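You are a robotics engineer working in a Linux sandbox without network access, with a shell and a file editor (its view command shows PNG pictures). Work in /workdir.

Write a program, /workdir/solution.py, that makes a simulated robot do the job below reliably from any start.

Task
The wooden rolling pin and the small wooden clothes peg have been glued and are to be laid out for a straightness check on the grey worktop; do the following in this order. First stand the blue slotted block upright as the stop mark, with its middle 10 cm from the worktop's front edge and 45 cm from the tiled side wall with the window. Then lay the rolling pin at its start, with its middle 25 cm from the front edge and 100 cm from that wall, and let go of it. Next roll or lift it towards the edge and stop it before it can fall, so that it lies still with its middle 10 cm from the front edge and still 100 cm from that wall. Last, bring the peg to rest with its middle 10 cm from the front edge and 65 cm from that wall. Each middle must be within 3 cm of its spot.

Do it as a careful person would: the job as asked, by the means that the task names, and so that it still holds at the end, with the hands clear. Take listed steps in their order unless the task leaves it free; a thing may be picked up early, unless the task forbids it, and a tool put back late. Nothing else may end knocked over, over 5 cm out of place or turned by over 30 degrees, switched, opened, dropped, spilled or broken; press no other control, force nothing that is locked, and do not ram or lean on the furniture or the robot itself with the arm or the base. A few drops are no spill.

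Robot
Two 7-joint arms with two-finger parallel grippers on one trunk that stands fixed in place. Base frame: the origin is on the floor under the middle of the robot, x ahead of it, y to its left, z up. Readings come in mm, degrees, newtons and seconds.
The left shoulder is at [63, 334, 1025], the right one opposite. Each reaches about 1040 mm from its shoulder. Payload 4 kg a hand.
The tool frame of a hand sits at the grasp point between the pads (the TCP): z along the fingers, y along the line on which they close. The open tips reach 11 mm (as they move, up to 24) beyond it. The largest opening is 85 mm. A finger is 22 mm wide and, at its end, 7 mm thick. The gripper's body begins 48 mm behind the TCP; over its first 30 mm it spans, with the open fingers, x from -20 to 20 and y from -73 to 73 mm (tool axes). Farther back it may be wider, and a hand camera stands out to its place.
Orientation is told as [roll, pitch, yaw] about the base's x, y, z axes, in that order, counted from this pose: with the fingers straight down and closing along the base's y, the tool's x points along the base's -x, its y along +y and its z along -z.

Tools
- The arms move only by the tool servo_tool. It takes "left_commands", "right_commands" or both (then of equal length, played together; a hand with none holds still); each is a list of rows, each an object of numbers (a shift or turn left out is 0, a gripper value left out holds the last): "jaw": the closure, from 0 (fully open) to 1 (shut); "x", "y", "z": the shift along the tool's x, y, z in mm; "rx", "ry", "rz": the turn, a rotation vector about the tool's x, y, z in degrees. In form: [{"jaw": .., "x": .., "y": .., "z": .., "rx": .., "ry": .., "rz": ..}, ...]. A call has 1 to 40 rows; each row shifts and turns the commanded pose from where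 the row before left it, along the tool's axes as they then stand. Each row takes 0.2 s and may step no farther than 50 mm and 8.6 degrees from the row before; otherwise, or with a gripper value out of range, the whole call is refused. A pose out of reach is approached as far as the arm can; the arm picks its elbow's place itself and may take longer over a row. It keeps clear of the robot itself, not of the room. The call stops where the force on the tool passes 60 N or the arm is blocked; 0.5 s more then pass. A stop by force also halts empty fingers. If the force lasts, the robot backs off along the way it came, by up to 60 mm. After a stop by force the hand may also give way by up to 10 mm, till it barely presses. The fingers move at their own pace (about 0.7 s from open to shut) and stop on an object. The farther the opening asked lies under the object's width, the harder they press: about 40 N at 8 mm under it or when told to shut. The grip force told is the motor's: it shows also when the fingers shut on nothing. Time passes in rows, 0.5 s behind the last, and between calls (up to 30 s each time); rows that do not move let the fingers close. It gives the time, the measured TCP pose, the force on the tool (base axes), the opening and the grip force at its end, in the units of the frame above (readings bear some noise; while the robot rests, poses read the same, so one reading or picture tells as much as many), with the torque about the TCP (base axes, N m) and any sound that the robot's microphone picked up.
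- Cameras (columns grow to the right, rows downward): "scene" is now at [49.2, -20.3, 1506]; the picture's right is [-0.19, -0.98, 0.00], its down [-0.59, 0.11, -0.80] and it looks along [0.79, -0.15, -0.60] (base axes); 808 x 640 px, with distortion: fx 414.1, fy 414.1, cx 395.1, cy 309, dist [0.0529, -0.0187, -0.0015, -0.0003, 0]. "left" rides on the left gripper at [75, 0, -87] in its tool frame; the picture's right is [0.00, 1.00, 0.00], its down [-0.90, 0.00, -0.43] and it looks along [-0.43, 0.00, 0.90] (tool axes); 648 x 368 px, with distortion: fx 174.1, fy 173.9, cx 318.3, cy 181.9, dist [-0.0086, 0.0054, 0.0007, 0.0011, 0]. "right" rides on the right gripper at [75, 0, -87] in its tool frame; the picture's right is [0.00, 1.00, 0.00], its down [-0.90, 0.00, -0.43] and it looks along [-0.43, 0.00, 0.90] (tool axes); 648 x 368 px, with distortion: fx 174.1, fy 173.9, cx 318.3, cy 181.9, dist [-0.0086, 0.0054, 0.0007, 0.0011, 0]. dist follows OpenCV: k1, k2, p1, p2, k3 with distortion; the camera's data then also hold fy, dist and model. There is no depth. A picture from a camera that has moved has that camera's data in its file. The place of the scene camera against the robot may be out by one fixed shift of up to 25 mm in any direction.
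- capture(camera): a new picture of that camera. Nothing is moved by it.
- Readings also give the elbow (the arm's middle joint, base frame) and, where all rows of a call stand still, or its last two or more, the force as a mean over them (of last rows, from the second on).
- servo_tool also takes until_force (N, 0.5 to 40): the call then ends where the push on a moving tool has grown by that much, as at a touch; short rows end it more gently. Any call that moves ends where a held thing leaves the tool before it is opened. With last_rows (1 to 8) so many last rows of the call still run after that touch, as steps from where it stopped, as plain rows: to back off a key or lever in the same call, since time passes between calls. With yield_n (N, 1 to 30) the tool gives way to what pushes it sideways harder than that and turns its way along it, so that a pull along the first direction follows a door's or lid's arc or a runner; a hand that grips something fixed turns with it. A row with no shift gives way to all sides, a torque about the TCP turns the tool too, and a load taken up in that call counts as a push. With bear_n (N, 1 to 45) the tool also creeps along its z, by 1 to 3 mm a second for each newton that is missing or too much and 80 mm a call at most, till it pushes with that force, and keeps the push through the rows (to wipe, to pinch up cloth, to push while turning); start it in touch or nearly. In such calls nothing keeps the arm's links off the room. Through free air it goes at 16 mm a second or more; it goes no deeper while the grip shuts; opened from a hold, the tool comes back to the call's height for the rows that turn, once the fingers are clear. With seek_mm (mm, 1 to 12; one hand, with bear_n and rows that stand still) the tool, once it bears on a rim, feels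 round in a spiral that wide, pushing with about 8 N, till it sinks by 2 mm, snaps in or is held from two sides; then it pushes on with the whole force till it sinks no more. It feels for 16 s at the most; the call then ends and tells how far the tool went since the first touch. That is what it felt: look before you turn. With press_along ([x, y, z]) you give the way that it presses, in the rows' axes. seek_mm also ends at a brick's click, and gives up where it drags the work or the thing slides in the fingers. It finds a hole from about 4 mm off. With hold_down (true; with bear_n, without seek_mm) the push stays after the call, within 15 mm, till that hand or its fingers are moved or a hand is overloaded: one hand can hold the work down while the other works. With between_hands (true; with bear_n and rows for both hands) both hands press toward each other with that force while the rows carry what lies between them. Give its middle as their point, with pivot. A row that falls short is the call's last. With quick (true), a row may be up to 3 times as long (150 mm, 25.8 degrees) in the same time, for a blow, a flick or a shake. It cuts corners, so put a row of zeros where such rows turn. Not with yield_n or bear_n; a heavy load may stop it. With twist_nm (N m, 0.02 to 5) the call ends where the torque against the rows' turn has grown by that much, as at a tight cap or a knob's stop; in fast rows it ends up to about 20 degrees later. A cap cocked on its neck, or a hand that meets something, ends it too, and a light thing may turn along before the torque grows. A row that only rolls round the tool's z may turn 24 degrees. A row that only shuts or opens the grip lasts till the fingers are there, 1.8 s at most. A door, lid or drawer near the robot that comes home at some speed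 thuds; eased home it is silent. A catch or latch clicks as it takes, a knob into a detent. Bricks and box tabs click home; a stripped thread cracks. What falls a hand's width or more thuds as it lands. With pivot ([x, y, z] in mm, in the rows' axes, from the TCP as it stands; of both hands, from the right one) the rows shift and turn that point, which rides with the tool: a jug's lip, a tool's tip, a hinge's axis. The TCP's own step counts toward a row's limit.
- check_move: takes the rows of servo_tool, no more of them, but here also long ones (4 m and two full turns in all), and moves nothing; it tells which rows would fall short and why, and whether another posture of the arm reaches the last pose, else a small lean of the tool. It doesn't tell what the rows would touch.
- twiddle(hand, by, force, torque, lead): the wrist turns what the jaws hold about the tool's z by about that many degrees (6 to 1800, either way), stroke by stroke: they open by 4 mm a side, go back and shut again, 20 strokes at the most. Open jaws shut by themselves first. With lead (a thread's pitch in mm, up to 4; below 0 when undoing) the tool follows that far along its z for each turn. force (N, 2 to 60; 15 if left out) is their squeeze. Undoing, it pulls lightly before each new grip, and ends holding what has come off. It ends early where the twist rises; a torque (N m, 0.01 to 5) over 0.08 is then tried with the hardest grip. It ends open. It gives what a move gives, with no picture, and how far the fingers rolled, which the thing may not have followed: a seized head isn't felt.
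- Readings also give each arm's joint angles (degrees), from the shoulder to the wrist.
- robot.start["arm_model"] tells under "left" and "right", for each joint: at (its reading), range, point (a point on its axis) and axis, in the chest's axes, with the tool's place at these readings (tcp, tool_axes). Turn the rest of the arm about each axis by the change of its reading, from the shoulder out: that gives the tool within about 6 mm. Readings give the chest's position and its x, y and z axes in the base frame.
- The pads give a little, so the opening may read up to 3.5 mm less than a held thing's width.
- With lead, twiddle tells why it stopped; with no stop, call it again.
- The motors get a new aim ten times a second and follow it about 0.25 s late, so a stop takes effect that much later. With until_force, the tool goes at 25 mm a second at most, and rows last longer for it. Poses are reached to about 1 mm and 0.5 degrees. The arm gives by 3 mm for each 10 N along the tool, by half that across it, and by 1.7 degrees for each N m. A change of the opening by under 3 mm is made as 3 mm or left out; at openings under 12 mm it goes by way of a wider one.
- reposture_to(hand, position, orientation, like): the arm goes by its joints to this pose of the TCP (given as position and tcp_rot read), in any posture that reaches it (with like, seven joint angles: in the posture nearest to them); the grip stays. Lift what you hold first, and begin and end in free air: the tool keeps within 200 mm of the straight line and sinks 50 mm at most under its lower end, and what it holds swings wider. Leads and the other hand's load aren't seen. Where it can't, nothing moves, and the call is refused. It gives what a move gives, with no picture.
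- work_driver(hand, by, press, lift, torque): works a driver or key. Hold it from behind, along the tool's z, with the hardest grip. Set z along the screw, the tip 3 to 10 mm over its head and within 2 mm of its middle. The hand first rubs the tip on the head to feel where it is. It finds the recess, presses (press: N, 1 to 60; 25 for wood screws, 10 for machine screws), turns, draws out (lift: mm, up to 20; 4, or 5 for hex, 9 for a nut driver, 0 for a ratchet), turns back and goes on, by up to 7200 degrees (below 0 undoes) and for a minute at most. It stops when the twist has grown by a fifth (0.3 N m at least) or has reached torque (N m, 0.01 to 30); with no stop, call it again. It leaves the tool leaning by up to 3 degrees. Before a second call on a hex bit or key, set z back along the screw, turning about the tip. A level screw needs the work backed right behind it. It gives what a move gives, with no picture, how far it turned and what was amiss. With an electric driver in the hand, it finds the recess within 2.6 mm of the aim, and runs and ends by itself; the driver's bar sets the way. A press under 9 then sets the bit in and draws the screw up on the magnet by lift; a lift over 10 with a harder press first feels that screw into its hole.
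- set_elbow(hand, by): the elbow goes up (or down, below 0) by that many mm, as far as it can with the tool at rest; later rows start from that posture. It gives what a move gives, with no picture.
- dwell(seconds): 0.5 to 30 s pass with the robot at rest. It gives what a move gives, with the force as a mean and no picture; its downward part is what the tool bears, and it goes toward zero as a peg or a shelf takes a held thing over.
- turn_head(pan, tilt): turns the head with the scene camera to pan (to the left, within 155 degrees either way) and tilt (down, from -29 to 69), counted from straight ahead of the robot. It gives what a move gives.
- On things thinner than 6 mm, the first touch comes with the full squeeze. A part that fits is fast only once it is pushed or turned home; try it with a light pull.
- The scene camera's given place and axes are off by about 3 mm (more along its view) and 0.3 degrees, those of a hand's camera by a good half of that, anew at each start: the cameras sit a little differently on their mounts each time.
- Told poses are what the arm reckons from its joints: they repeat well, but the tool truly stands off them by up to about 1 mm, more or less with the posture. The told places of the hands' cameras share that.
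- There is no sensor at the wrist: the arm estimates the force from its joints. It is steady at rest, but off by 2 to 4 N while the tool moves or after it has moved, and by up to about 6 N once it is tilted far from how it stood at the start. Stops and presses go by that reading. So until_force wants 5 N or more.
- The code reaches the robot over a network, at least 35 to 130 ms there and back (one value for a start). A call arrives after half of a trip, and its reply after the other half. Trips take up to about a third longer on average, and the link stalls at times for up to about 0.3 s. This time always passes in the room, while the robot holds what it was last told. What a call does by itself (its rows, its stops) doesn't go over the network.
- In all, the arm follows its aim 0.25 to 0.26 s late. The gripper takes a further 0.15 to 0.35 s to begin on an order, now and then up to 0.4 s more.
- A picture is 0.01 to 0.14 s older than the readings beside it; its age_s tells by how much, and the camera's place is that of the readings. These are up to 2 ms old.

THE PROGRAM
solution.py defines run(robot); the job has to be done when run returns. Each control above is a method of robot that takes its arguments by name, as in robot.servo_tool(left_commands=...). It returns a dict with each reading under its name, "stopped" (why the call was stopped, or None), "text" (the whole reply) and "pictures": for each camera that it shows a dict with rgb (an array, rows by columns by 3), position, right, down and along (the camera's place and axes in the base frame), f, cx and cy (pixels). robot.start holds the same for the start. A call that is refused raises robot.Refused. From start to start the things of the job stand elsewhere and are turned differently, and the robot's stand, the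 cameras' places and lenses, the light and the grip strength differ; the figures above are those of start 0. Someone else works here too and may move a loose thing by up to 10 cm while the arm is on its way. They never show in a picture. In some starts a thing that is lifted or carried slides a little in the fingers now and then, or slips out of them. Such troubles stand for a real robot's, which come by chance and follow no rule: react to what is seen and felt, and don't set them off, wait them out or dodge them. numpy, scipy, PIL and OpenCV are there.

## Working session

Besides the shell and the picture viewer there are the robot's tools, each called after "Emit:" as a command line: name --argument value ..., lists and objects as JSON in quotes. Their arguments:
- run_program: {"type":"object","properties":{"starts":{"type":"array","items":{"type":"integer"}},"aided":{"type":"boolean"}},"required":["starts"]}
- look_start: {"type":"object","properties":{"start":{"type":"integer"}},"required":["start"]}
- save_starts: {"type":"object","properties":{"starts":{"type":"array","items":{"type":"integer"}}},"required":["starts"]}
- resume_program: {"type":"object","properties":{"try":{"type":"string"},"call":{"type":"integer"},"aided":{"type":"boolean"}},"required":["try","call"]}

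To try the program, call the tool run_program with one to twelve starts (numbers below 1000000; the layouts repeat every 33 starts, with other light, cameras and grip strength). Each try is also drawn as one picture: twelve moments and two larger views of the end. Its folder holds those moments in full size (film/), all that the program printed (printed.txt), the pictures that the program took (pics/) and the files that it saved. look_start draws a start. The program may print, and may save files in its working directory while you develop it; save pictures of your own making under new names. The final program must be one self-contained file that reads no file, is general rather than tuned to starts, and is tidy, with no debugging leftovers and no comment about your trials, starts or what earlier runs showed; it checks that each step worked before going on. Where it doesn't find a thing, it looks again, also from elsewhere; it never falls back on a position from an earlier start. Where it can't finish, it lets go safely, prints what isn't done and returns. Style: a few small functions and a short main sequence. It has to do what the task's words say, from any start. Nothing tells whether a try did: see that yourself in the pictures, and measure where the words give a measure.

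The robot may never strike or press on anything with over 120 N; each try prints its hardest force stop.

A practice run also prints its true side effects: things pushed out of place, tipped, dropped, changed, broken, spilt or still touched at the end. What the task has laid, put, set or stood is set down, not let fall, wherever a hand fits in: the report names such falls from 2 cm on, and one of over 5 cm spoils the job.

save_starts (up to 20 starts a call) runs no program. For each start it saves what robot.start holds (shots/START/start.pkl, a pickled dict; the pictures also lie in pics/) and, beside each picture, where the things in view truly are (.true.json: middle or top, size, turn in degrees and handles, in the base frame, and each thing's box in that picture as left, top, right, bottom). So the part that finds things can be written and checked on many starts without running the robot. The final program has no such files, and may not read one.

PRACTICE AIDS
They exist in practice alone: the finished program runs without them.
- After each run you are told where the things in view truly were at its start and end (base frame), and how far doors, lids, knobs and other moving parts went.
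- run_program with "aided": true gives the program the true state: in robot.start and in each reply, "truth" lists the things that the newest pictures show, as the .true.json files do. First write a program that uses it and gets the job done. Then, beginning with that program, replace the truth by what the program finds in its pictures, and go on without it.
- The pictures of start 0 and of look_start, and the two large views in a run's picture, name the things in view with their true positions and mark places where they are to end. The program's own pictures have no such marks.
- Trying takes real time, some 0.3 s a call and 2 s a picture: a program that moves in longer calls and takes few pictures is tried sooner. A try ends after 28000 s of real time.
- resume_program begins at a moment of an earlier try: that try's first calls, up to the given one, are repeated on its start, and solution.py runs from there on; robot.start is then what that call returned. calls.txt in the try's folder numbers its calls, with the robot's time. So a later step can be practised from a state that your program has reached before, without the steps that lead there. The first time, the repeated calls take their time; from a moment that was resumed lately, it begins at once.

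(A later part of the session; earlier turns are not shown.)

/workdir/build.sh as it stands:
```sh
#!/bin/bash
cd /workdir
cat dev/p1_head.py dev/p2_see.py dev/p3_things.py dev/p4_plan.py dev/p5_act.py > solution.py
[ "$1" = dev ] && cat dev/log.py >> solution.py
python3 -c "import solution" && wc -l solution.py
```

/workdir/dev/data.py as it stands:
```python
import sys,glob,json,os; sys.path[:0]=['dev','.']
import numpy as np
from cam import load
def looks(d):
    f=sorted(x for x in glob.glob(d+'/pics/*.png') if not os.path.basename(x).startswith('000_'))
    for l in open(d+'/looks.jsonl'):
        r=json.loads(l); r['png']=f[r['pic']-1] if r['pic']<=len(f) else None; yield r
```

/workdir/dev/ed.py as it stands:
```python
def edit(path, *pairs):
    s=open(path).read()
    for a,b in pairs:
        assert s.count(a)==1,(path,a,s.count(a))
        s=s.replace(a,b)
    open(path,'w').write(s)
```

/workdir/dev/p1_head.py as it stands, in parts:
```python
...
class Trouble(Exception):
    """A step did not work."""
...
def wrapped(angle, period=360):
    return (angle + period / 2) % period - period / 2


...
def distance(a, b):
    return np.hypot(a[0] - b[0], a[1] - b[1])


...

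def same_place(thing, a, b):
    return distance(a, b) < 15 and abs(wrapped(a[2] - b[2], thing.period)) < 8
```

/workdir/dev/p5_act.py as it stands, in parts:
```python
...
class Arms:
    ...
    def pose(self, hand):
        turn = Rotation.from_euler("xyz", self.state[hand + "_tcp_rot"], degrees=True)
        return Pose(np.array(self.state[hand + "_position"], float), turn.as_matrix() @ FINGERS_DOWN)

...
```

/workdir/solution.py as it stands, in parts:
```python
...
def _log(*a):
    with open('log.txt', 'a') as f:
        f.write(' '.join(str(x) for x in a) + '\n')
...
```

```bash
cd /workdir && cat dev/p5_act.py
```

```text
# ---------------------------------------------------------------- moving the arms

class Arms:
    """The robot's arms and hand cameras, with the newest readings."""

    def __init__(self, robot):
        self.robot = robot
        self.state = robot.start

    def call(self, control, **arguments):
        """Runs a control and gives the reason if it was stopped."""
        try:
            self.state = control(**arguments)
        except self.robot.Refused as refusal:
            raise Trouble(f"a move was refused ({refusal})") from None
        return self.state["stopped"]

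    def pose(self, hand):
        turn = Rotation.from_euler("xyz", self.state[hand + "_tcp_rot"], degrees=True)
        return Pose(np.array(self.state[hand + "_position"], float), turn.as_matrix() @ FINGERS_DOWN)

    def opening(self, hand):
        return self.state[hand + "_gripper_width"]

    def holds(self, hand, thing):
        return abs(self.opening(hand) - thing.width) < 5

    def picture(self, hand):
        return Picture(self.robot.capture(camera=hand)["pictures"][hand], self.opening(hand))

    def set_opening(self, hand, opening):
        self.call(self.robot.servo_tool, **{hand + "_commands": [{"jaw": 1 - opening / 85}]})

    def glide(self, hand, target, step=45, **guard):
        """Moves in a straight line, easing in and out. Gives the reason if it was stopped."""
        start = self.pose(hand)
        shift = target.position - start.position
        turn = Rotation.from_matrix(start.axes.T @ target.axes).as_rotvec()
        steps = max(np.linalg.norm(shift) / step, np.degrees(np.linalg.norm(turn)) / (step / 6))
        shares = (1 - np.cos(np.linspace(0, np.pi, min(int(1.6 * steps) + 2, 40)))) / 2
        rows = []
        for done, share in zip(shares, np.diff(shares)):
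            axes = start.axes @ Rotation.from_rotvec(turn * done).as_matrix()
            values = np.append(axes.T @ shift, np.degrees(turn)) * share
            rows.append(dict(zip(("x", "y", "z", "rx", "ry", "rz"), values.tolist())))
        return self.call(self.robot.servo_tool, **{hand + "_commands": rows + [{"x": 0}]}, **guard)

    def go(self, hand, target, step=45, within=8, **guard):
        """Glides to the pose and makes sure that the hand is there."""
        for _ in range(3):
            stopped = self.glide(hand, target, step, **guard)
            miss = np.linalg.norm(self.pose(hand).position - target.position)
            if stopped or miss < within:
                break
        if miss > max(within, 4):
            raise Trouble(f"the {hand} hand stopped {miss:.0f} mm short")

    def rise(self, hand):
        """Brings a low hand up to travel height."""
        now = self.pose(hand)
        if now.position[2] < TRAVEL_HEIGHT - 60:
            self.glide(hand, overhead(hand, now) or Pose(np.append(now.position[:2], TRAVEL_HEIGHT - 40), now.axes))
        if self.pose(hand).position[2] < TOP + BLOCK.height + 15:
            raise Trouble(f"the {hand} hand can't rise clear")

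    def travel(self, hand, target):
        """Swings the arm over the things to a high pose, with its elbow up."""
        self.rise(hand)
        angles = Rotation.from_matrix(target.axes @ FINGERS_DOWN).as_euler("xyz", degrees=True)
        try:
            stopped = self.call(self.robot.reposture_to, hand=hand, position=target.position.tolist(),
                                orientation=angles.tolist(), like=posture(hand, target).tolist())
        except Trouble:
            return self.go(hand, target)
        if stopped:
            raise Trouble(f"the {hand} arm was stopped on its way")

    def park(self, hand):
        self.travel(hand, aimed((450, -335 * SIDES[hand], 1300 if hand == "right" else 1380), 0, 45))

    def put_down(self, hand, thing, height):
        """Lowers what is held till the worktop bears it, and opens the fingers."""
        now = self.pose(hand)
        if self.holds(hand, thing):
            self.glide(hand, Pose(np.append(now.position[:2], height - 3), now.axes), 3, until_force=8)
        self.set_opening(hand, OPENING[thing])
        self.call(self.robot.dwell, seconds=1)


def survey_worktop(arms, pictures):
    """Measures the front edge from above it, then the side wall from three viewpoints."""
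    for shift in (0, 40, -40):
        try:
            angle, edge = find_edge(pictures)
            beside = Worktop(angle, edge, shoulder("right") @ heading(angle + 90))
            arms.go("right", aimed(beside.point(shift / 2 - 20, shift, TOP + 300), angle, 30))
            pictures.append(arms.picture("right"))
            angle, edge = find_edge(pictures[-1:])
            inwards = max(beside.measure(shoulder("right"))[0] + 480, -40)
            for further, height in ((0, 310), (110, 320), (40, 430)):
                arms.go("right", aimed(beside.point(inwards + further, shift - 200, TOP + height), angle - 45, 75))
                pictures.append(arms.picture("right"))
            return Worktop(angle, edge, find_wall(pictures[-3:], angle, edge))
        except Trouble as trouble:
            print(f"Looking again, as {trouble}.")
            for hand in SIDES:
                arms.travel(hand, aimed((420 + shift, -335 * SIDES[hand], TOP + 330), 20, 35))
                pictures.append(arms.picture(hand))
                arms.park(hand)
    raise Trouble("the worktop could not be measured")


# ---------------------------------------------------------------- handling the things

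class Job:
    """Keeps track of where the things are, and moves them."""

    def __init__(self, robot):
        self.arms = Arms(robot)
        self.hand = "right"
        self.worktop = None
        self.places = {}

    def survey(self):
        """Measures the worktop and finds the things on it."""
        arms = self.arms
        pictures = [Picture(arms.state["pictures"][hand], arms.opening(hand)) for hand in SIDES]
        for hand in ("left", "right"):
            arms.park(hand)
        pictures += [arms.picture(hand) for hand in SIDES]
        self.worktop = survey_worktop(arms, pictures)
        views = [find_things(picture, self.worktop, {}) for picture in pictures[2:6]]
        for thing in THINGS:
            sightings = [view[thing] for view in views if thing in view]
            if sightings:
                self.places[thing] = max(sightings, key=lambda seen: seen.overlap * seen.in_view).place
        for thing in THINGS:
            if thing not in self.places:
                self.search(thing)

    def look(self):
        """Takes a picture with the working hand and gives the things that it shows."""
        sightings = find_things(self.arms.picture(self.hand), self.worktop, self.places)
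        self.places.update({thing: seen.place for thing, seen in sightings.items()})
        return sightings

    def sees(self, thing):
        """Whether a new picture shows enough of the thing to measure it."""
        sighting = self.look().get(thing)
        return sighting is not None and sighting.in_view > thing.in_view

    def bring_hand(self, hand, high):
        """Makes this the working hand, with the other one out of its way, and takes it to a high pose."""
        if hand != self.hand:
            self.arms.park(self.hand)
        self.hand = hand
        self.arms.travel(hand, high)

    def search(self, thing):
        """Looks for a thing, from one viewpoint after another. Gives whether it is found."""
        if self.sees(thing):
            return True
        self.places.pop(thing, None)
        for (from_edge, tilt), from_wall in product(((-40, 25), (60, 45), (200, 45)), (750, 980, 450)):
            view = aimed(self.worktop.point(from_edge, from_wall, TOP + 340), self.worktop.angle, tilt)
            hands = [hand for hand in (self.hand, *SIDES) if posture(hand, view) is not None]
            if hands:
                self.bring_hand(hands[0], view)
                if self.sees(thing):
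                    return True
        return False

    def choose_plan(self, thing, spot, yaws, tried):
        """A move to the spot or, where no one grip reaches both ends, part of the way there."""
        place = self.places[thing]
        for share in (1, 0.8, 0.6, 0.4, 0.25):
            aim = place[:2] + share * (spot[:2] - place[:2])
            aim_yaws = yaws if share == 1 else [place[2], place[2] + 180]
            plan = plan_move(thing, self.places, aim, aim_yaws, self.worktop, tried)
            if plan:
                return plan
        raise Trouble(f"no grip reaches the {thing.name}")

    def follow(self, thing, plan, must_show=True):
        """Looks again and fits the plan to what is seen, unless something has been moved."""
        before = dict(self.places)
        if thing not in self.look() and must_show:
            raise Trouble(f"the {thing.name} is out of sight")
        for other, place in self.places.items():
            if other not in before or not same_place(other, before[other], place):
                raise Trouble(f"the {other.name} is not where it was expected")
        change = self.places[thing] - before[thing]
        return plan._replace(start=plan.start + [change[0], change[1], wrapped(change[2], thing.period)])

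    def carry(self, thing, plan):
        """Shuts the fingers, lifts the thing just clear, takes it to its spot and sets it down."""
        arms, hand = self.arms, plan.hand
        arms.set_opening(hand, 0)
        taken = arms.pose(hand).position
        along, _, height = yawed(plan.start[2]).T @ (taken - placed([0, 0, 0], plan.start))
        grip = Pose(np.array([along, 0, height]), plan.grip.axes)
        try:
            if not arms.holds(hand, thing):
                raise Trouble(f"the {thing.name} is not between the fingers")
            arms.glide(hand, gripping(grip, plan.start, plan.lift), 6)
            for place in plan.stops:
                level = arms.pose(hand).position[2] - taken[2]
                if not arms.holds(hand, thing) or arms.glide(hand, gripping(grip, place, level), 20):
                    raise Trouble(f"the {thing.name} has slipped or is held up")
        finally:
            self.places[thing] = held_place(grip, arms.pose(hand))
            arms.put_down(hand, thing, taken[2])

    def move(self, thing, plan):
        """Goes in to the grip, looking at every stage, carries the thing and backs out."""
        arms, hand = self.arms, plan.hand
        self.bring_hand(hand, overhead(hand, backed(gripping(plan.grip, plan.start), STAND_OFF)))
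        arms.set_opening(hand, OPENING[thing])
        plan = self.follow(thing, plan, must_show=False)
        arms.go(hand, backed(gripping(plan.grip, plan.start), STAND_OFF), 30)
        plan = self.follow(thing, plan)
        try:
            for back, within in ((80, 4), (40, 4), (0, 1.5)):
                arms.go(hand, backed(gripping(plan.grip, plan.start), back), 10, within, until_force=10)
                plan = self.follow(thing, plan)
            self.carry(thing, plan)
        finally:
            arms.glide(hand, backed(arms.pose(hand), STAND_OFF - back), 20)

    def is_at(self, thing, spot, within):
        return self.search(thing) and distance(self.places[thing], self.worktop.point(*spot)) < within

    def bring(self, thing, spot, turns):
        """Moves the thing, several times if need be, till it is seen at rest on the spot."""
        point, yaws, tried = self.worktop.point(*spot), np.add(turns, self.worktop.angle), []
        for attempt in range(8):
            try:
                if (attempt or thing not in self.places) and not self.search(thing):
                    raise Trouble(f"the {thing.name} is not found")
                if thing is not PEG:
                    self.make_room(thing_balls(thing, (*point[:2], yaws[0])), 75 if thing is BLOCK else 35)
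                tried.append(self.choose_plan(thing, point, yaws, tried))
                self.move(thing, tried[-1])
                if self.is_at(thing, spot, 12):
                    return
            except Trouble as trouble:
                print(f"Trying again, as {trouble}.")
        raise Trouble(f"the {thing.name} could not be brought to its spot")

    def make_room(self, taken_up, room):
        """Lays the peg aside if it is too near to where another thing is to go."""
        def gap_at(spot):
            return gap(thing_balls(PEG, (*self.worktop.point(*spot)[:2], self.worktop.angle)), others)

        if PEG in self.places and gap(thing_balls(PEG, self.places[PEG]), taken_up) < room:
            others = np.vstack([taken_up, obstacles_for(PEG, self.places)])
            self.bring(PEG, max(product((220, 300), (580, 650, 720)), key=gap_at), PEG_TURNS)

    def work_off(self, steps):
        """Does the steps in their order, striking each from the list once it is done."""
        while steps:
            self.bring(steps[0].thing, steps[0].spot, steps[0].turns)
            steps.pop(0)

    def clear_hands(self):
        try:
            self.arms.park(self.hand)
        except Trouble as trouble:
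            print(f"The hand stays where it is, as {trouble}.")


# ---------------------------------------------------------------- the job

# A spot is (from the front edge, from the wall); turns count from square to the edge, the best first.
Step = namedtuple("Step", "words thing spot turns")
PEG_TURNS = (0, 180, -45, 45, 135, -135)
STOP_MARK = Step("stand the block as the stop mark", BLOCK, (100, 450), (0, -30, 30))
PIN_AT_START = Step("lay the rolling pin at its start", PIN, (250, 1000), (0, 180))
PIN_AT_EDGE = Step("bring the rolling pin to the edge", PIN, (100, 1000), (-90, 90, 0, 180))
PEG_AT_EDGE = Step("bring the peg to its spot", PEG, (100, 650), PEG_TURNS)


def run(robot):
    job = Job(robot)
    to_do = [STOP_MARK, PIN_AT_START, PIN_AT_EDGE, PEG_AT_EDGE]
    try:
        job.survey()
        job.work_off(to_do)
        to_do = [step for step in (STOP_MARK, PIN_AT_EDGE, PEG_AT_EDGE) if not job.is_at(step.thing, step.spot, 20)]
        job.work_off(to_do)
        print("Done.")
    except Trouble as trouble:
        print(f"Giving up, as {trouble}. Not done: {'; '.join(step.words for step in to_do) or 'the last check'}.")
    job.clear_hands()
```

```bash
cd /workdir && sed -n 150,400p runs/011_start68/log.txt | cut -c1-170 | grep -v "true .* tilt 0$" | head -150
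```

```text
      rolli true [641 -101 948] yaw 0.0 tilt 0 seen [635 -96 0] ov 0.94 iv 0.47 err [-5.6 4.7]
78 t=150.1 servo_tool l 1 [633.5 -96.6 953.9] [0 30 -180] F [0.6 0.5 0.7] w 55.2 g 21.9 q [46 45 1 63 26 52 -58] armgap 472 elz 1321  
79 t=151.6 servo_tool l 4 [633.4 -96.7 963.3] [-0 30 -179] F [0.6 0.5 -6.6] w 55.2 g 21.5 q [46 45 1 62 26 54 -58] armgap 472 elz 1322  
80 t=154.8 servo_tool l 13 [492.9 -100.3 963.7] [-0 30 -180] F [2.2 1.1 -5.2] w 55.2 g 20.9 q [60 34 4 83 30 50 -73] armgap 499 elz 1374  
81 t=163.3 servo_tool l 40 [494.2 -98.8 963.0] [0 30 90] F [0.5 -0.3 -6.9] w 55.2 g 21.9 q [2 46 -56 82 20 47 37] armgap 500 elz 1321  
82 t=165.5 servo_tool l 8 [494.4 -99.5 954.4] [0 30 90] F [0.7 0.0 0.3] w 55.2 g 22.1 q [2 47 -56 83 21 46 37] armgap 500 elz 1317  
83 t=167.7 servo_tool l 1 [494.4 -99.4 954.5] [0 30 90] F [1.1 -0.1 -1.7] w 79.9 g 0.1 q [2 47 -56 83 21 46 37] armgap 500 elz 1317  
84 t=169.2 dwell l 0 [494.3 -99.4 954.4] [0 30 90] F [1.2 0.0 -1.7] w 79.9 g 0.0 q [2 47 -56 83 21 46 37] armgap 500 elz 1317  
85 t=172.0 servo_tool l 11 [494.0 -38.9 1054.8] [0 30 90] F [1.0 -1.6 -1.6] w 79.9 g 0.1 q [-8 39 -63 78 14 60 42] armgap 500 elz 1356  
86 capture left
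      rolli true [495 -108 948] yaw -90.0 tilt 0 seen [499 -106 -89] ov 0.96 iv 0.88 err [3.7 2.1]
== MOVE peg right tilt 20 grip [-4 0 29] [802 -447 361] -> [496 -451 360] lift 10 stops 2
87 t=176.0 servo_tool l 8 [493.5 -37.8 1240.1] [-0 30 90] F [0.6 -0.3 -3.5] w 79.9 g 0.1 q [4 35 -63 43 14 92 40] armgap 500 elz 1372  
88 t=179.6 reposture_to l 0 [449.9 335.1 1380.0] [-0 45 180] F [1.8 -0.3 -1.7] w 79.9 g 0.1 q [-1 -13 1 72 -1 76 1] armgap 500 elz 1434  
89 t=182.7 reposture_to r 0 [637.6 -424.7 1240.0] [0 20 -179] F [0.1 0.7 1.2] w 79.9 g 0.0 q [-11 28 2 37 -6 96 12] armgap 384 elz 1397  
90 t=184.6 servo_tool r 1 [637.5 -424.5 1240.1] [0 20 -179] F [0.1 0.7 1.2] w 35.5 g 0.0 q [-11 28 2 37 -6 96 12] armgap 384 elz 1397  
91 capture right
      rolli true [495 -108 948] yaw -90.0 tilt 0 seen [499 -106 -89] ov 0.94 iv 0.33 err [3.7 2.1]
      peg   true [806 -466 927] yaw -90.0 tilt 0 seen [808 -465 180] ov 0.78 iv 1.00 err [2.0 0.7]
!! Trying again, as the peg is not where it was expected.
92 capture right
      rolli true [495 -108 948] yaw -90.0 tilt 0 seen [499 -106 -89] ov 0.94 iv 0.33 err [3.7 2.1]
      peg   true [806 -466 927] yaw -90.0 tilt 0 seen [808 -465 180] ov 0.78 iv 1.00 err [2.0 0.7]
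== MOVE peg right tilt 30 grip [-7 0 29] [808 -465 360] -> [496 -451 360] lift 10 stops 2
93 t=188.8 reposture_to r 0 [689.1 -452.3 1239.9] [0 30 -180] F [1.0 -0.2 2.0] w 35.5 g 0.1 q [-14 28 1 42 -8 81 14] armgap 364 elz 1398  
94 t=189.5 servo_tool r 1 [688.9 -452.2 1239.7] [0 30 -180] F [0.7 0.0 1.7] w 35.5 g 0.1 q [-14 28 1 42 -8 81 14] armgap 364 elz 1398  
95 capture right
      peg   true [806 -466 927] yaw -90.0 tilt 0 seen [807 -466 180] ov 0.80 iv 1.00 err [0.5 0.0]
96 t=192.8 servo_tool r 12 [739.3 -466.6 1053.5] [0 30 -180] F [0.3 -1.4 0.6] w 35.5 g 0.1 q [-15 34 -0 66 -9 51 19] armgap 206 elz 1376  
97 capture right
      peg   true [806 -466 927] yaw -90.0 tilt 0 seen [807 -465 181] ov 0.85 iv 1.00 err [0.5 0.7]
98 t=195.7 servo_tool r 8 [760.3 -465.7 1018.2] [-0 30 -179] F [1.9 -0.3 1.6] w 35.5 g 0.1 q [-15 38 -1 65 -10 49 20] armgap 178 elz 1357  
99 capture right
      peg   true [806 -466 927] yaw -90.0 tilt 0 seen [807 -465 181] ov 0.84 iv 1.00 err [0.5 0.7]
100 t=198.5 servo_tool r 8 [779.1 -465.5 984.4] [0 30 -179] F [0.8 -0.8 -0.6] w 35.5 g 0.0 q [-14 42 -1 64 -10 45 20] armgap 157 elz 1340  
101 capture right
      peg   true [860 -516 927] yaw -91.0 tilt 0 seen [861 -516 179] ov 0.84 iv 1.00 err [0.7 0.5]
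102 t=200.9 servo_tool r 8 [739.5 -466.5 1053.3] [0 30 -179] F [1.1 -0.5 -0.1] w 35.5 g 0.0 q [-16 34 -1 66 -10 51 20] armgap 204 elz 1375  
!! Trying again, as the peg is not where it was expected.
103 capture right
      peg   true [860 -516 927] yaw -91.0 tilt 0 seen [861 -516 180] ov 0.82 iv 1.00 err [0.7 0.5]
== MOVE peg right tilt 40 grip [-9 0 28] [861 -516 360] -> [496 -451 360] lift 10 stops 2
104 t=204.5 servo_tool r 8 [686.9 -452.7 1239.7] [0 30 -179] F [1.2 -0.8 -0.9] w 35.5 g 0.1 q [-15 27 0 43 -8 81 15] armgap 364 elz 1399  
105 t=205.8 reposture_to r 0 [775.3 -516.3 1239.2] [-0 40 180] F [3.1 0.1 -0.5] w 35.5 g 0.0 q [-20 38 -1 29 -12 75 19] armgap 298 elz 1355  
106 t=206.6 servo_tool r 1 [775.0 -516.1 1239.8] [-0 40 -180] F [3.3 0.8 -0.1] w 35.5 g 0.1 q [-20 38 -1 29 -12 75 19] armgap 299 elz 1356  
107 capture right
      peg   true [860 -516 927] yaw -91.0 tilt 0 seen [862 -516 180] ov 0.79 iv 1.00 err [2.2 -0.2]
108 t=209.8 servo_tool r 12 [777.0 -516.5 1040.7] [0 40 -179] F [1.7 0.1 1.9] w 35.5 g 0.0 q [-23 36 -6 70 -16 37 30] armgap 142 elz 1364  
109 capture right
      peg   true [860 -516 927] yaw -91.0 tilt 0 seen [861 -515 180] ov 0.84 iv 1.00 err [0.7 1.3]
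110 t=212.7 servo_tool r 8 [799.7 -515.0 1009.3] [0 40 -179] F [1.3 0.2 2.6] w 35.5 g 0.1 q [-22 41 -5 68 -16 34 30] armgap 118 elz 1344  
111 capture right
      peg   true [860 -516 927] yaw -91.0 tilt 0 seen [861 -515 180] ov 0.86 iv 1.00 err [0.7 0.6]
112 t=215.6 servo_tool r 8 [827.0 -515.4 979.4] [-0 40 180] F [0.8 -0.7 0.5] w 35.5 g 0.0 q [-21 46 -5 64 -16 33 29] armgap 101 elz 1319  
113 capture right
      peg   true [860 -516 927] yaw -91.0 tilt 0 seen [860 -515 179] ov 0.90 iv 1.00 err [-0.1 0.6]
114 t=218.3 servo_tool r 8 [850.1 -515.7 948.7] [0 40 180] F [1.0 0.5 2.4] w 35.5 g 0.0 q [-19 50 -4 60 -15 32 27] armgap 93 elz 1293  
115 capture right
      peg   true [860 -516 927] yaw -91.0 tilt 0 seen [859 -516 179] ov 0.90 iv 0.99 err [-0.8 -0.1]
116 t=219.9 servo_tool r 1 [850.0 -515.7 948.6] [0 40 180] F [1.1 0.5 2.5] w 12.7 g 21.7 q [-19 50 -4 60 -15 32 27] armgap 93 elz 1293  
117 t=221.3 servo_tool r 4 [850.6 -515.8 959.1] [0 40 179] F [1.4 1.4 0.6] w 12.7 g 21.8 q [-18 50 -3 59 -15 34 26] armgap 101 elz 1296  
118 t=228.1 servo_tool r 31 [486.1 -452.4 959.4] [-0 40 -180] F [0.6 0.1 0.7] w 12.7 g 21.7 q [-78 17 -59 131 -25 4 50] armgap 244 elz 1429  
119 t=229.0 servo_tool r 2 [486.8 -451.3 959.2] [0 40 -180] F [-0.1 -0.4 1.2] w 12.7 g 22.3 q [-78 17 -59 132 -25 2 49] armgap 246 elz 1429  
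120 t=231.5 servo_tool r 9 [486.9 -451.9 948.8] [0 40 -180] F [1.4 -1.3 1.2] w 12.7 g 21.8 q [-76 19 -58 133 -24 -1 50] armgap 242 elz 1425 STOP stopped in row 9 (right h
121 t=232.7 servo_tool r 1 [486.9 -451.9 948.8] [0 40 -180] F [1.5 -1.4 1.2] w 36.0 g 0.1 q [-76 19 -58 133 -24 -1 50] armgap 242 elz 1425  
122 t=234.2 dwell r 0 [486.9 -451.9 948.8] [0 40 -180] F [1.5 -1.4 1.3] w 36.0 g 0.0 q [-76 19 -58 133 -24 -1 50] armgap 242 elz 1425  
123 t=237.1 servo_tool r 11 [409.6 -451.5 1040.2] [0 40 -180] F [-0.4 -0.1 1.0] w 36.0 g 0.0 q [-152 18 -125 131 -10 24 38] armgap 340 elz 1427  
124 capture right
      rolli true [495 -108 948] yaw -90.0 tilt 0 seen [494 -109 -89] ov 0.97 iv 0.57 err [-1.4 -0.7]
      peg   true [497 -452 927] yaw -90.0 tilt 0 seen [498 -451 1] ov 0.83 iv 1.00 err [1.3 1.4]
125 capture right
      rolli true [495 -108 948] yaw -90.0 tilt 0 seen [494 -107 -89] ov 0.97 iv 0.56 err [-1.4 0.8]
      peg   true [497 -452 927] yaw -90.0 tilt 0 seen [498 -451 1] ov 0.84 iv 1.00 err [1.3 1.4]
126 t=241.4 servo_tool r 9 [410.3 -451.1 1239.9] [0 40 -180] F [0.4 -0.6 0.8] w 36.0 g 0.1 q [-150 24 -140 97 8 62 12]   
127 t=248.7 reposture_to r 0 [355.6 -351.4 1260.1] [0 25 -180] F [1.2 -0.9 1.9] w 36.0 g 0.0 q [-6 -18 1 86 -2 86 7]   
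128 capture right
      block true [499 -652 1013] yaw -91.0 tilt 0 seen [503 -655 -1] ov 0.98 iv 1.00 err [3.8 -3.0]
      rolli true [495 -108 948] yaw -90.0 tilt 0 seen [497 -107 -90] ov 0.98 iv 1.00 err [1.6 1.5]
      peg   true [497 -452 927] yaw -90.0 tilt 0 seen [500 -451 -0] ov 0.80 iv 1.00 err [3.5 1.4]
129 capture right
      block true [499 -652 1013] yaw -91.0 tilt 0 seen [502 -655 -1] ov 0.98 iv 1.00 err [3.1 -3.0]
      rolli true [495 -108 948] yaw -90.0 tilt 0 seen [497 -107 -90] ov 0.97 iv 1.00 err [1.6 0.7]
      peg   true [497 -452 927] yaw -90.0 tilt 0 seen [501 -451 -0] ov 0.80 iv 1.00 err [4.2 1.4]
130 capture right
      block true [499 -652 1013] yaw -91.0 tilt 0 seen [503 -655 -1] ov 0.98 iv 1.00 err [3.8 -3.0]
      rolli true [495 -108 948] yaw -90.0 tilt 0 seen [497 -108 -89] ov 0.97 iv 1.00 err [1.6 -0.0]
      peg   true [497 -452 927] yaw -90.0 tilt 0 seen [500 -451 -0] ov 0.79 iv 1.00 err [3.5 1.4]
!! Done.
131 t=252.5 reposture_to r 0 [450.3 -334.5 1300.1] [0 45 180] F [2.1 0.7 -0.3] w 36.0 g 0.1 q [-0 -18 1 90 -0 63 1] armgap 434 elz 1426  
```

```bash
cd /workdir && for s in 66 67 69 71 73 74 77; do echo "--- $s"; grep -E "MOVE|!!|SURVEY" runs/011_start$s/log.txt | cut -c1-150; done; cat dev/t9.py | head -60
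```

```text
--- 66
== SURVEY [0.0 544.7 -1001.2] {'block': '[891 -404 -3]', 'rolling pin': '[895 -115 -180]', 'peg': '[616 -240 180]'}
== MOVE block right tilt 75 grip [12 0 122] [891 -404 -3] -> [645 -551 0] lift 10 stops 2
== MOVE rolling pin right tilt 45 grip [-5 0 39] [899 -115 1] -> [795 -1 0] lift 10 stops 2
== MOVE peg right tilt 30 grip [-7 0 29] [618 -243 360] -> [845 -351 360] lift 10 stops 2
!! Trying again, as the peg is not where it was expected.
== MOVE peg right tilt 20 grip [-4 0 29] [644 -165 359] -> [845 -351 360] lift 10 stops 2
== MOVE rolling pin left tilt 35 grip [-4 0 33] [794 -3 1] -> [645 -1 -90] lift 10 stops 2
== MOVE rolling pin left tilt 30 grip [-4 0 33] [647 -20 -89] -> [645 -1 -90] lift 10 stops 2
== MOVE peg right tilt 30 grip [-7 0 29] [847 -354 1] -> [645 -351 0] lift 10 stops 2
!! Done.
--- 67
== SURVEY [0.1 495.4 -948.9] {'block': '[1053 -469 -3]', 'rolling pin': '[929 -108 180]', 'peg': '[718 -385 181]'}
== MOVE peg right tilt 20 grip [-4 0 29] [718 -385 361] -> [716 -298 360] lift 10 stops 2
!! Trying again, as the peg is out of sight.
== MOVE peg right tilt 5 grip [-1 0 28] [648 -361 360] -> [716 -298 360] lift 10 stops 2
== MOVE block right tilt 85 grip [12 0 122] [1053 -469 -3] -> [596 -498 30] lift 10 stops 2
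== MOVE rolling pin right tilt 45 grip [-5 0 39] [936 -104 359] -> [745 52 360] lift 10 stops 2
== MOVE rolling pin left tilt 35 grip [-4 0 33] [743 52 0] -> [595 52 -90] lift 10 stops 2
== MOVE peg right tilt 20 grip [-4 0 29] [716 -286 -0] -> [596 -298 0] lift 10 stops 2
!! Done.
--- 69
== SURVEY [-0.2 546.9 -996.1] {'block': '[828 -734 -1]', 'rolling pin': '[946 -201 -180]', 'peg': '[745 -423 181]'}
== MOVE block right tilt 65 grip [12 0 122] [828 -734 -1] -> [645 -548 -0] lift 10 stops 2
== MOVE block right tilt 65 grip [12 0 122] [661 -550 -4] -> [645 -548 -0] lift 10 stops 2
== MOVE rolling pin right tilt 45 grip [-5 0 39] [950 -196 0] -> [797 2 -0] lift 10 stops 2
== MOVE rolling pin left tilt 35 grip [-4 0 33] [797 1 0] -> [647 2 -90] lift 10 stops 2
== MOVE peg right tilt 20 grip [-4 0 29] [743 -425 346] -> [646 -348 360] lift 10 stops 2
!! Done.
--- 71
== SURVEY [-0.0 494.8 -1050.8] {'block': '[757 -477 -3]', 'rolling pin': '[952 -144 -180]', 'peg': '[924 -486 181]'}
== MOVE block right tilt 65 grip [12 0 122] [757 -477 -3] -> [595 -601 -0] lift 10 stops 2
== MOVE rolling pin right tilt 45 grip [-5 0 39] [953 -139 0] -> [745 -51 -0] lift 10 stops 2
== MOVE rolling pin right tilt 35 grip [-4 0 33] [758 -50 -1] -> [745 -51 -0] lift 10 stops 2
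== MOVE rolling pin left tilt 35 grip [-4 0 33] [742 -51 -0] -> [595 -51 -90] lift 10 stops 2
== MOVE peg right tilt 50 grip [-11 0 27] [924 -489 361] -> [595 -401 360] lift 10 stops 2
!! Done.
--- 73
== SURVEY [0.3 492.7 -999.3] {'block': '[691 -653 -0]', 'rolling pin': '[971 -167 -180]', 'peg': '[645 -261 179]'}
== MOVE block right tilt 65 grip [12 0 122] [691 -653 -0] -> [596 -546 0] lift 10 stops 2
== MOVE rolling pin right tilt 45 grip [-20 0 39] [970 -165 1] -> [743 5 0] lift 10 stops 2
== MOVE rolling pin right tilt 35 grip [-4 0 33] [757 -1 -0] -> [743 5 0] lift 10 stops 2
== MOVE rolling pin left tilt 35 grip [-4 0 33] [740 -3 -0] -> [593 4 -90] lift 10 stops 2
== MOVE peg right tilt 20 grip [-4 0 29] [646 -267 360] -> [595 -346 360] lift 10 stops 2
!! Done.
--- 74
== SURVEY [0.0 494.1 -999.8] {'block': '[875 -794 1]', 'rolling pin': '[817 -203 -180]', 'peg': '[905 -368 179]'}
== MOVE block right tilt 75 grip [12 0 122] [875 -794 1] -> [595 -549 0] lift 10 stops 2
== MOVE block right tilt 65 grip [12 0 122] [613 -547 -1] -> [595 -549 0] lift 10 stops 2
== MOVE rolling pin right tilt 35 grip [-4 0 33] [818 -201 0] -> [744 1 0] lift 10 stops 2
== MOVE rolling pin left tilt 35 grip [-4 0 33] [742 2 0] -> [594 1 -90] lift 10 stops 2
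== MOVE peg right tilt 40 grip [-9 0 28] [906 -368 361] -> [594 -349 360] lift 10 stops 2
!! Done.
--- 77
== SURVEY [-0.2 395.3 -1095.3] {'block': '[731 -739 -1]', 'rolling pin': '[743 -111 180]', 'peg': '[474 -337 179]'}
== MOVE block right tilt 65 grip [12 0 122] [731 -739 -1] -> [493 -647 -0] lift 10 stops 2
== MOVE rolling pin right tilt 35 grip [-4 0 33] [745 -115 360] -> [645 -97 360] lift 10 stops 2
== MOVE peg right tilt 20 grip [-4 0 29] [473 -343 359] -> [694 -447 360] lift 10 stops 2
== MOVE rolling pin left tilt 35 grip [-4 0 33] [640 -93 0] -> [495 -97 -90] lift 10 stops 2
== MOVE rolling pin left tilt 30 grip [-4 0 33] [496 -118 -90] -> [495 -97 -90] lift 10 stops 2
== MOVE peg right tilt 20 grip [-4 0 29] [691 -445 -0] -> [494 -447 -0] lift 10 stops 2
!! Done.
import sys; sys.path[:0]=['dev','.']
from data import *
N={'block':'blue slotted block','rolling pin':'rolling pin','peg':'wooden dolly peg'}
for d in sorted(glob.glob(sys.argv[1])):
    o=f'{d[5:]:12s}'
    L=list(looks(d))
    for k,n in N.items():
        ov=[];er=[];bad=[]
        for r in L:
            if k in r['seen']:
                p,v,iv=r['seen'][k]
                if n in r['truth']:
                    e=np.hypot(*(np.array(p[:2])-r['truth'][n]['centre'][:2]))
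                    if e>15: bad.append((r['call'],round(e),round(v,2),round(iv,2)))
                    else: ov.append(v);er.append(e)
                else: bad.append((r['call'],'x',round(v,2)))
        o+=f' | {k[-5:]} n{len(ov)} ov {min(ov):.2f}/{np.median(ov):.2f} e {np.median(er):.1f}/{max(er):.1f} {bad or ""}' if ov else f' | {k} none'
    print(o)
    prev={}
    for r in L:
        for n,t in r['truth'].items():
            k=[a for a in N if N[a]==n][0]
            if k in r['before']:
                e=np.hypot(*(np.array(r['before'][k][:2])-t['centre'][:2]))
                if e>20 and prev.get(n)!=t['centre']: print('      moved',k,'call',r['call'],np.round(r['before'][k]),'->',t['centre'],t['yaw'],'tilt',t.get('tilt'),'seen' if k in r['seen'] else 'NOT SEEN')
            prev[n]=t['centre']
```

```bash
cd /workdir && grep -n "MOVE" runs/011_start77/log.txt | cut -c1-60; awk '/MOVE rolling pin left tilt 35/{f=1} f{print; n++} n>75{exit}' runs/011_start77/log.txt | grep -vE "block|peg  " | tail -26 | cut -c1-150; echo; awk '/MOVE block/{f=1} f{print; n++} n>60{exit}' runs/011_start74/log.txt | grep -vE "rolli|peg  " | sed -n 14,34p | cut -c1-150
```

```text
16:== MOVE block right tilt 65 grip [12 0 122] [731 -739 -1]
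55:== MOVE rolling pin right tilt 35 grip [-4 0 33] [745 -11
95:== MOVE peg right tilt 20 grip [-4 0 29] [473 -343 359] -
135:== MOVE rolling pin left tilt 35 grip [-4 0 33] [640 -93
180:== MOVE rolling pin left tilt 30 grip [-4 0 33] [496 -11
220:== MOVE peg right tilt 20 grip [-4 0 29] [691 -445 -0] -
97 t=198.9 servo_tool l 11 [495.5 -24.0 1060.7] [-0 35 89] F [0.8 0.2 0.7] w 80.1 g 0.0 q [-17 44 -76 82 21 57 40] armgap 500 elz 1331  
98 capture left
      rolli true [496 -117 948] yaw -89.0 tilt 0 seen [496 -118 -90] ov 0.96 iv 0.90 err [-0.3 -1.2]
99 capture left
      rolli true [496 -117 948] yaw -89.0 tilt 0 seen [496 -118 -90] ov 0.96 iv 0.90 err [-0.3 -1.2]
== MOVE rolling pin left tilt 30 grip [-4 0 33] [496 -118 -90] -> [495 -97 -90] lift 10 stops 2
100 t=202.4 servo_tool l 8 [496.1 -23.8 1240.7] [-0 35 89] F [1.4 1.0 -0.4] w 80.1 g 0.0 q [-6 38 -77 50 18 87 38] armgap 500 elz 1362  
101 t=206.6 reposture_to l 0 [495.6 -54.4 1239.5] [-0 30 90] F [0.3 -0.7 -0.2] w 80.1 g 0.1 q [28 28 -0 41 -26 95 56] armgap 500 elz 1396  
102 t=207.4 servo_tool l 1 [495.3 -54.4 1239.9] [-0 30 90] F [0.7 -0.9 0.6] w 80.1 g 0.1 q [28 28 -0 41 -26 95 56] armgap 500 elz 1396  
103 capture left
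      rolli true [496 -117 948] yaw -89.0 tilt 0 seen [496 -119 -90] ov 0.96 iv 1.00 err [0.4 -1.9]
104 t=210.5 servo_tool l 11 [495.7 -55.7 1056.9] [0 30 90] F [0.4 -0.7 0.0] w 80.1 g 0.1 q [27 26 -2 78 -29 64 72] armgap 500 elz 1401  
105 capture left
      rolli true [496 -117 948] yaw -89.0 tilt 0 seen [496 -117 -90] ov 0.96 iv 0.88 err [-0.4 0.3]
106 t=213.4 servo_tool l 8 [495.0 -72.6 1022.0] [0 30 90] F [-0.4 -0.8 0.2] w 80.1 g 0.1 q [28 29 -3 80 -29 58 73] armgap 500 elz 1392  
107 capture left
      rolli true [496 -117 948] yaw -89.0 tilt 0 seen [496 -118 -90] ov 0.97 iv 0.76 err [-0.4 -1.2]
108 t=216.4 servo_tool l 8 [495.5 -95.3 987.8] [0 30 90] F [-0.2 -0.2 -0.3] w 80.1 g 0.0 q [30 32 -3 81 -29 53 72] armgap 500 elz 1381  
109 capture left
      rolli true [496 -117 948] yaw -89.0 tilt 0 seen [496 -118 -90] ov 0.98 iv 0.59 err [-0.4 -1.2]
110 t=219.3 servo_tool l 8 [496.6 -114.5 952.9] [0 30 90] F [-0.8 0.0 0.1] w 80.1 g 0.0 q [31 36 -4 82 -30 48 73] armgap 500 elz 1366  
111 capture left
      rolli true [496 -117 948] yaw -89.0 tilt 0 seen [496 -117 -90] ov 0.96 iv 0.48 err [-0.4 -0.4]
112 t=221.4 servo_tool l 1 [496.3 -114.5 953.4] [0 30 90] F [-0.7 0.3 0.1] w 55.2 g 31.6 q [31 36 -4 82 -30 48 73] armgap 500 elz 1367  
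113 t=222.7 servo_tool l 4 [495.1 -114.8 962.7] [0 30 90] F [0.1 -1.0 -6.0] w 55.2 g 32.4 q [31 35 -4 81 -29 50 72] armgap 500 elz 1369  
114 t=223.9 servo_tool l 3 [495.1 -93.7 963.4] [0 30 90] F [0.1 -0.2 -6.1] w 55.2 g 32.3 q [30 34 -3 84 -31 50 75] armgap 500 elz 1376  

      block true [874 -794 1013] yaw -90.0 tilt 0 seen [875 -793 1] ov 0.99 iv 0.73 err [1.1 0.7]
24 t=56.0 servo_tool r 8 [886.2 -793.3 1041.5] [0 75 -179] F [-2.4 1.0 -0.9] w 85.2 g 0.1 q [-43 70 -4 30 -74 40 87] armgap 236 elz 1172  
25 capture right
      block true [874 -794 1013] yaw -90.0 tilt 0 seen [874 -793 1] ov 1.00 iv 0.51 err [0.4 0.7]
26 t=58.5 servo_tool r 1 [886.1 -793.5 1042.0] [0 75 -179] F [0.4 1.0 -2.4] w 68.1 g 30.6 q [-43 70 -4 30 -74 40 87] armgap 235 elz 1172  
27 t=59.9 servo_tool r 4 [886.9 -793.7 1044.7] [-1 75 179] F [-0.6 1.5 -4.6] w 68.1 g 30.2 q [-42 69 -4 30 -73 40 85] armgap 236 elz 1174  
28 t=66.7 servo_tool r 31 [604.6 -549.5 1052.5] [0 75 -180] F [1.0 -1.2 1.2] w 68.1 g 30.0 q [-57 27 -19 126 -131 49 164] armgap 500 elz 1402  
29 t=67.6 servo_tool r 2 [605.3 -549.5 1052.5] [0 75 -180] F [-1.7 1.4 1.4] w 68.1 g 30.1 q [-57 27 -19 125 -130 49 164] armgap 500 elz 1401  
30 t=69.2 servo_tool r 9 [604.9 -549.0 1052.2] [-0 75 180] F [-2.2 2.3 -1.0] w 68.1 g 29.9 q [-56 27 -19 126 -130 49 164] armgap 240 elz 1401 STOP sto
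31 t=71.2 servo_tool r 1 [605.0 -548.9 1052.4] [-1 75 180] F [-1.9 2.4 -1.8] w 85.2 g 0.0 q [-56 27 -19 126 -130 49 164] armgap 240 elz 1402  
32 t=72.8 dwell r 0 [605.0 -548.9 1052.2] [-1 75 180] F [-1.8 2.3 -1.7] w 85.2 g 0.0 q [-56 27 -19 126 -130 49 164] armgap 240 elz 1402  
33 t=75.5 servo_tool r 11 [491.1 -549.9 1083.2] [1 75 -179] F [-0.5 1.3 -1.5] w 85.2 g 0.0 q [-72 14 -16 136 -110 58 153] armgap 356 elz 1433  
34 capture right
      block true [612 -549 1013] yaw -91.0 tilt 0 seen [613 -547 -1] ov 0.98 iv 1.00 err [0.7 1.7]
35 capture right
      block true [612 -549 1013] yaw -91.0 tilt 0 seen [613 -547 -1] ov 0.99 iv 1.00 err [0.7 1.7]
== MOVE block right tilt 65 grip [12 0 122] [613 -547 -1] -> [595 -549 0] lift 10 stops 2
36 t=79.2 servo_tool r 7 [491.2 -550.3 1240.3] [1 75 -179] F [-1.6 1.0 -1.3] w 85.2 g 0.1 q [-73 -4 -13 117 -88 58 109] armgap 441 elz 1444  
37 t=81.2 reposture_to r 0 [516.4 -545.4 1239.7] [-0 65 179] F [-1.7 2.3 -1.7] w 85.2 g 0.1 q [-52 -4 -1 108 -68 48 86] armgap 429 elz 1444  
38 t=82.0 servo_tool r 1 [516.1 -545.6 1239.9] [-0 65 179] F [-1.7 2.2 -1.8] w 85.2 g 0.1 q [-52 -4 -1 108 -68 48 86] armgap 429 elz 1444  
39 capture right
```

```bash
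cd /workdir && python3 - <<'EOF'
import sys; sys.path.insert(0,'dev')
from ed import edit
edit('dev/p1_head.py',
("""def same_place(thing, a, b):
    return distance(a, b) < 15 and abs(wrapped(a[2] - b[2], thing.period)) < 8
""","""def same_place(thing, a, b, slack=1):
    return distance(a, b) < 15 * slack and abs(wrapped(a[2] - b[2], thing.period)) < 8 * slack
"""))
edit('dev/p5_act.py',
("""        for other, place in self.places.items():
            if other not in before or not same_place(other, before[other], place):
                raise Trouble(f"the {other.name} is not where it was expected")
""","""        for other, place in self.places.items():
            far = distance(place, self.arms.pose(self.hand).position) > 250      # and so measured less well
            if other not in before or not same_place(other, before[other], place, 2 if far else 1):
                raise Trouble(f"the {other.name} is not where it was expected")
"""))
EOF
./build.sh dev
cat >> solution.py <<'EOF'

_fw = find_wall
_cnt = [0]
def find_wall(*a):
    _cnt[0] += 1
    if _cnt[0] <= 2:
        r = _fw(*a); _log('forced wall failure; would be', r)
        raise Trouble("forced")
    return _fw(*a)
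EOF
```

```text
892 solution.py
```

Emit:
run_program --starts '[78,79,80]' --aided true

```text
start 78: the program ran to its end; ended at 305 s after 155 calls; force stops 0; side effects: none; picture: runs/012_start78/film.png
truly, at the start (base frame, mm): blue slotted block middle [890.0, 1.0, 1013.0], turned -45.0 degrees; grey worktop top [453.0, 735.0, 920.0], turned -45.0 degrees; rolling pin middle [676.0, 653.0, 948.0], turned 45.0 degrees; wooden dolly peg middle [884.0, 513.0, 927.0], turned -45.0 degrees; orange half middle [417.0, 735.0, 949.0], turned -45.0 degrees; dishwasher water valve middle [831.0, -411.0, 1029.0], turned to 180.0 degrees (shut 0.0, open 180.0)
truly, at the end (base frame, mm): blue slotted block middle [776.0, 71.0, 1013.0], turned -46.0 degrees; grey worktop top [453.0, 735.0, 920.0], turned -45.0 degrees; rolling pin middle [381.0, 458.0, 948.0], turned -45.0 degrees; wooden dolly peg middle [630.0, 209.0, 927.0], turned -45.0 degrees
truly, parts that move: dishwasher water valve turns from 0 (shut) to 180 (open) degrees: 180 at the start, 180 to 180 on the way, 180 at the end; top baking drawer slides from 0 (shut) to 400 (open) mm: 0 at the start, 0 to 0 on the way, 0 at the end; second baking drawer slides from 0 (shut) to 400 (open) mm: 0 at the start, 0 to 0 on the way, 0 at the end
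Looking again, as forced.
Looking again, as forced.
Done.

start 79: the program ran to its end; ended at 310 s after 155 calls; force stops 0; side effects: none; picture: runs/012_start79/film.png
truly, at the start (base frame, mm): blue slotted block middle [938.0, 123.0, 1013.0], turned -45.0 degrees; grey worktop top [488.0, 630.0, 920.0], turned -45.0 degrees; rolling pin middle [754.0, 393.0, 948.0], turned 45.0 degrees; wooden dolly peg middle [785.0, 152.0, 927.0], turned -45.0 degrees; orange half middle [452.0, 629.0, 949.0], turned -45.0 degrees
truly, at the end (base frame, mm): blue slotted block middle [806.0, -36.0, 1013.0], turned -44.0 degrees; grey worktop top [488.0, 630.0, 920.0], turned -45.0 degrees; rolling pin middle [414.0, 356.0, 948.0], turned -45.0 degrees; wooden dolly peg middle [664.0, 105.0, 927.0], turned -45.0 degrees
truly, parts that move: dishwasher water valve turns from 0 (shut) to 180 (open) degrees: 180 at the start, 180 to 180 on the way, 180 at the end; top baking drawer slides from 0 (shut) to 400 (open) mm: 0 at the start, 0 to 0 on the way, 0 at the end; second baking drawer slides from 0 (shut) to 400 (open) mm: 0 at the start, 0 to 0 on the way, 0 at the end
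Looking again, as forced.
Looking again, as forced.
Done.

start 80: the program ran to its end; ended at 275 s after 138 calls; force stops 0; side effects: none; picture: runs/012_start80/film.png
truly, at the start (base frame, mm): blue slotted block middle [1033.0, -423.0, 1013.0], turned -90.0 degrees; grey worktop top [840.0, 150.0, 920.0], turned -90.0 degrees; rolling pin middle [951.0, -58.0, 948.0], turned 0.0 degrees; wooden dolly peg middle [839.0, -406.0, 927.0], turned -90.0 degrees
truly, at the end (base frame, mm): blue slotted block middle [593.0, -548.0, 1013.0], turned -89.0 degrees; grey worktop top [840.0, 150.0, 920.0], turned -90.0 degrees; rolling pin middle [597.0, 10.0, 948.0], turned -90.0 degrees; wooden dolly peg middle [595.0, -348.0, 927.0], turned -90.0 degrees
truly, parts that move: dishwasher water valve turns from 0 (shut) to 180 (open) degrees: 180 at the start, 180 to 180 on the way, 180 at the end; top baking drawer slides from 0 (shut) to 400 (open) mm: 0 at the start, 0 to 0 on the way, 0 at the end; second baking drawer slides from 0 (shut) to 400 (open) mm: 0 at the start, 0 to 0 on the way, 0 at the end; kitchen scale tare button slides from 0 (shut) to 2 (open) mm: -0 at the start, -0 to -0 on the way, -0 at the end
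Looking again, as forced.
Looking again, as forced.
Trying again, as the rolling pin is not where it was expected.
Done.
```

```bash
cd /workdir && for s in 78 79 80; do echo "--- $s"; grep -E "MOVE|!!|SURVEY|forced|STOP.*block|REFUSED" runs/012_start$s/log.txt | cut -c1-150; done; python3 dev/t9.py 'runs/012_*'; cat truth.py
```

```text
--- 78
forced wall failure; would be -947.7968426385402
!! Looking again, as forced.
forced wall failure; would be -949.9381152868964
!! Looking again, as forced.
== SURVEY [45.0 494.9 -947.9] {'block': '[895 3 42]', 'rolling pin': '[679 656 45]', 'peg': '[886 519 45]'}
== MOVE block right tilt 75 grip [12 0 122] [895 3 42] -> [773 69 45] lift 10 stops 2
== MOVE rolling pin left tilt 30 grip [-4 0 33] [673 663 45] -> [490 564 45] lift 10 stops 2
== MOVE rolling pin left tilt 20 grip [-2 0 33] [505 581 45] -> [490 564 45] lift 10 stops 2
== MOVE rolling pin left tilt 30 grip [-4 0 33] [489 565 45] -> [384 457 -45] lift 19 stops 2
== MOVE peg left tilt 50 grip [-11 0 27] [881 516 48] -> [631 210 45] lift 10 stops 2
!! Done.
--- 79
forced wall failure; would be -1045.5074854793688
!! Looking again, as forced.
forced wall failure; would be -1046.1228154461667
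!! Looking again, as forced.
== SURVEY [45.2 443.3 -1046.1] {'block': '[942 131 44]', 'rolling pin': '[754 398 45]', 'peg': '[785 154 45]'}
== MOVE block right tilt 85 grip [12 0 122] [942 131 44] -> [806 -35 45] lift 10 stops 2
== MOVE rolling pin left tilt 35 grip [-4 0 33] [751 402 45] -> [522 459 45] lift 10 stops 2
== MOVE rolling pin left tilt 30 grip [-4 0 33] [519 457 45] -> [416 353 -45] lift 10 stops 2
== MOVE rolling pin left tilt 35 grip [-4 0 33] [434 337 -44] -> [416 353 -45] lift 10 stops 2
== MOVE peg left tilt 40 grip [-9 0 28] [788 153 46] -> [664 106 45] lift 10 stops 2
!! Done.
--- 80
forced wall failure; would be -998.7012918098001
!! Looking again, as forced.
forced wall failure; would be -999.6853722631367
!! Looking again, as forced.
== SURVEY [-0.0 497.1 -997.2] {'block': '[1041 -424 -2]', 'rolling pin': '[957 -54 -180]', 'peg': '[847 -409 182]'}
== MOVE block right tilt 75 grip [12 0 122] [1041 -424 -2] -> [597 -548 -0] lift 10 stops 3
== MOVE rolling pin right tilt 45 grip [-65 0 39] [962 -43 0] -> [747 2 -0] lift 10 stops 2
!! Trying again, as the rolling pin is not where it was expected.
== MOVE rolling pin right tilt 45 grip [-35 0 39] [954 -56 0] -> [747 2 -0] lift 10 stops 2
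== MOVE rolling pin left tilt 35 grip [-4 0 33] [745 3 0] -> [597 2 -90] lift 10 stops 2
== MOVE peg right tilt 30 grip [-7 0 29] [843 -407 360] -> [597 -348 360] lift 10 stops 2
!! Done.
012_start78  | block n13 ov 0.87/0.97 e 2.3/3.8  | g pin n30 ov 0.92/0.97 e 3.2/14.4  | peg n28 ov 0.79/0.87 e 3.7/9.1 
      moved rolling pin call 84 [490. 564.  45.] -> [505.0, 580.0, 948.0] 45.0 tilt 18 seen
012_start79  | block n16 ov 0.89/0.98 e 3.5/8.5  | g pin n31 ov 0.93/0.97 e 2.2/9.4  | peg n15 ov 0.76/0.87 e 3.0/5.1 
      moved rolling pin call 104 [416. 353. -45.] -> [433.0, 336.0, 948.0] -44.0 tilt 0 seen
012_start80  | block n11 ov 0.94/0.98 e 4.2/9.0  | g pin n20 ov 0.94/0.97 e 4.5/6.9 [(62, 18, 0.97, 1.0)] | peg n20 ov 0.76/0.84 e 4.3/10.0 
import json,pickle,numpy as np,os
def things(i):
    T={}
    for k in (i%33,i%33+33):
        if not os.path.exists(f'/workdir/shots/{k}'): continue
        for c in ['scene','left','right']:
            for t in json.load(open(f'/workdir/shots/{k}/pics/000_{c}.true.json'))['things']:
                T.setdefault(t['name'],t)
    return T
def room(i):
    w=things(i)['grey worktop']; a=np.radians(w['yaw']+90)
    U=np.array([np.cos(a),np.sin(a)]);V=np.array([-U[1],U[0]])
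    return np.array(w['top'][:2])-340*U-1150*V,a,U,V
if __name__=='__main__':
  for i in range(33):
    T=things(i);O,a,U,V=room(i)
    s=pickle.load(open(f'shots/{i}/start.pkl','rb'))
    o=f'{i:2d} O={O.round()} a={np.degrees(a):.0f} '
    for n in ['blue slotted block','rolling pin','wooden dolly peg']:
        c=np.array(T[n]['centre'][:2]);p=c-O
        o+=f"{n[:4]} ({p@U:4.0f},{p@V:4.0f}) dL{np.hypot(*(c-[63,334])):5.0f} dR{np.hypot(*(c-[63,-334])):5.0f} | "
    print(o)
  for i in range(40):
    s=pickle.load(open(f'shots/{i}/start.pkl','rb'))
    print(i,np.round(s['left_joint angles']),np.round(s['right_joint angles']),np.round(s['left_tcp_rot']),np.round(s['right_tcp_rot']))
```

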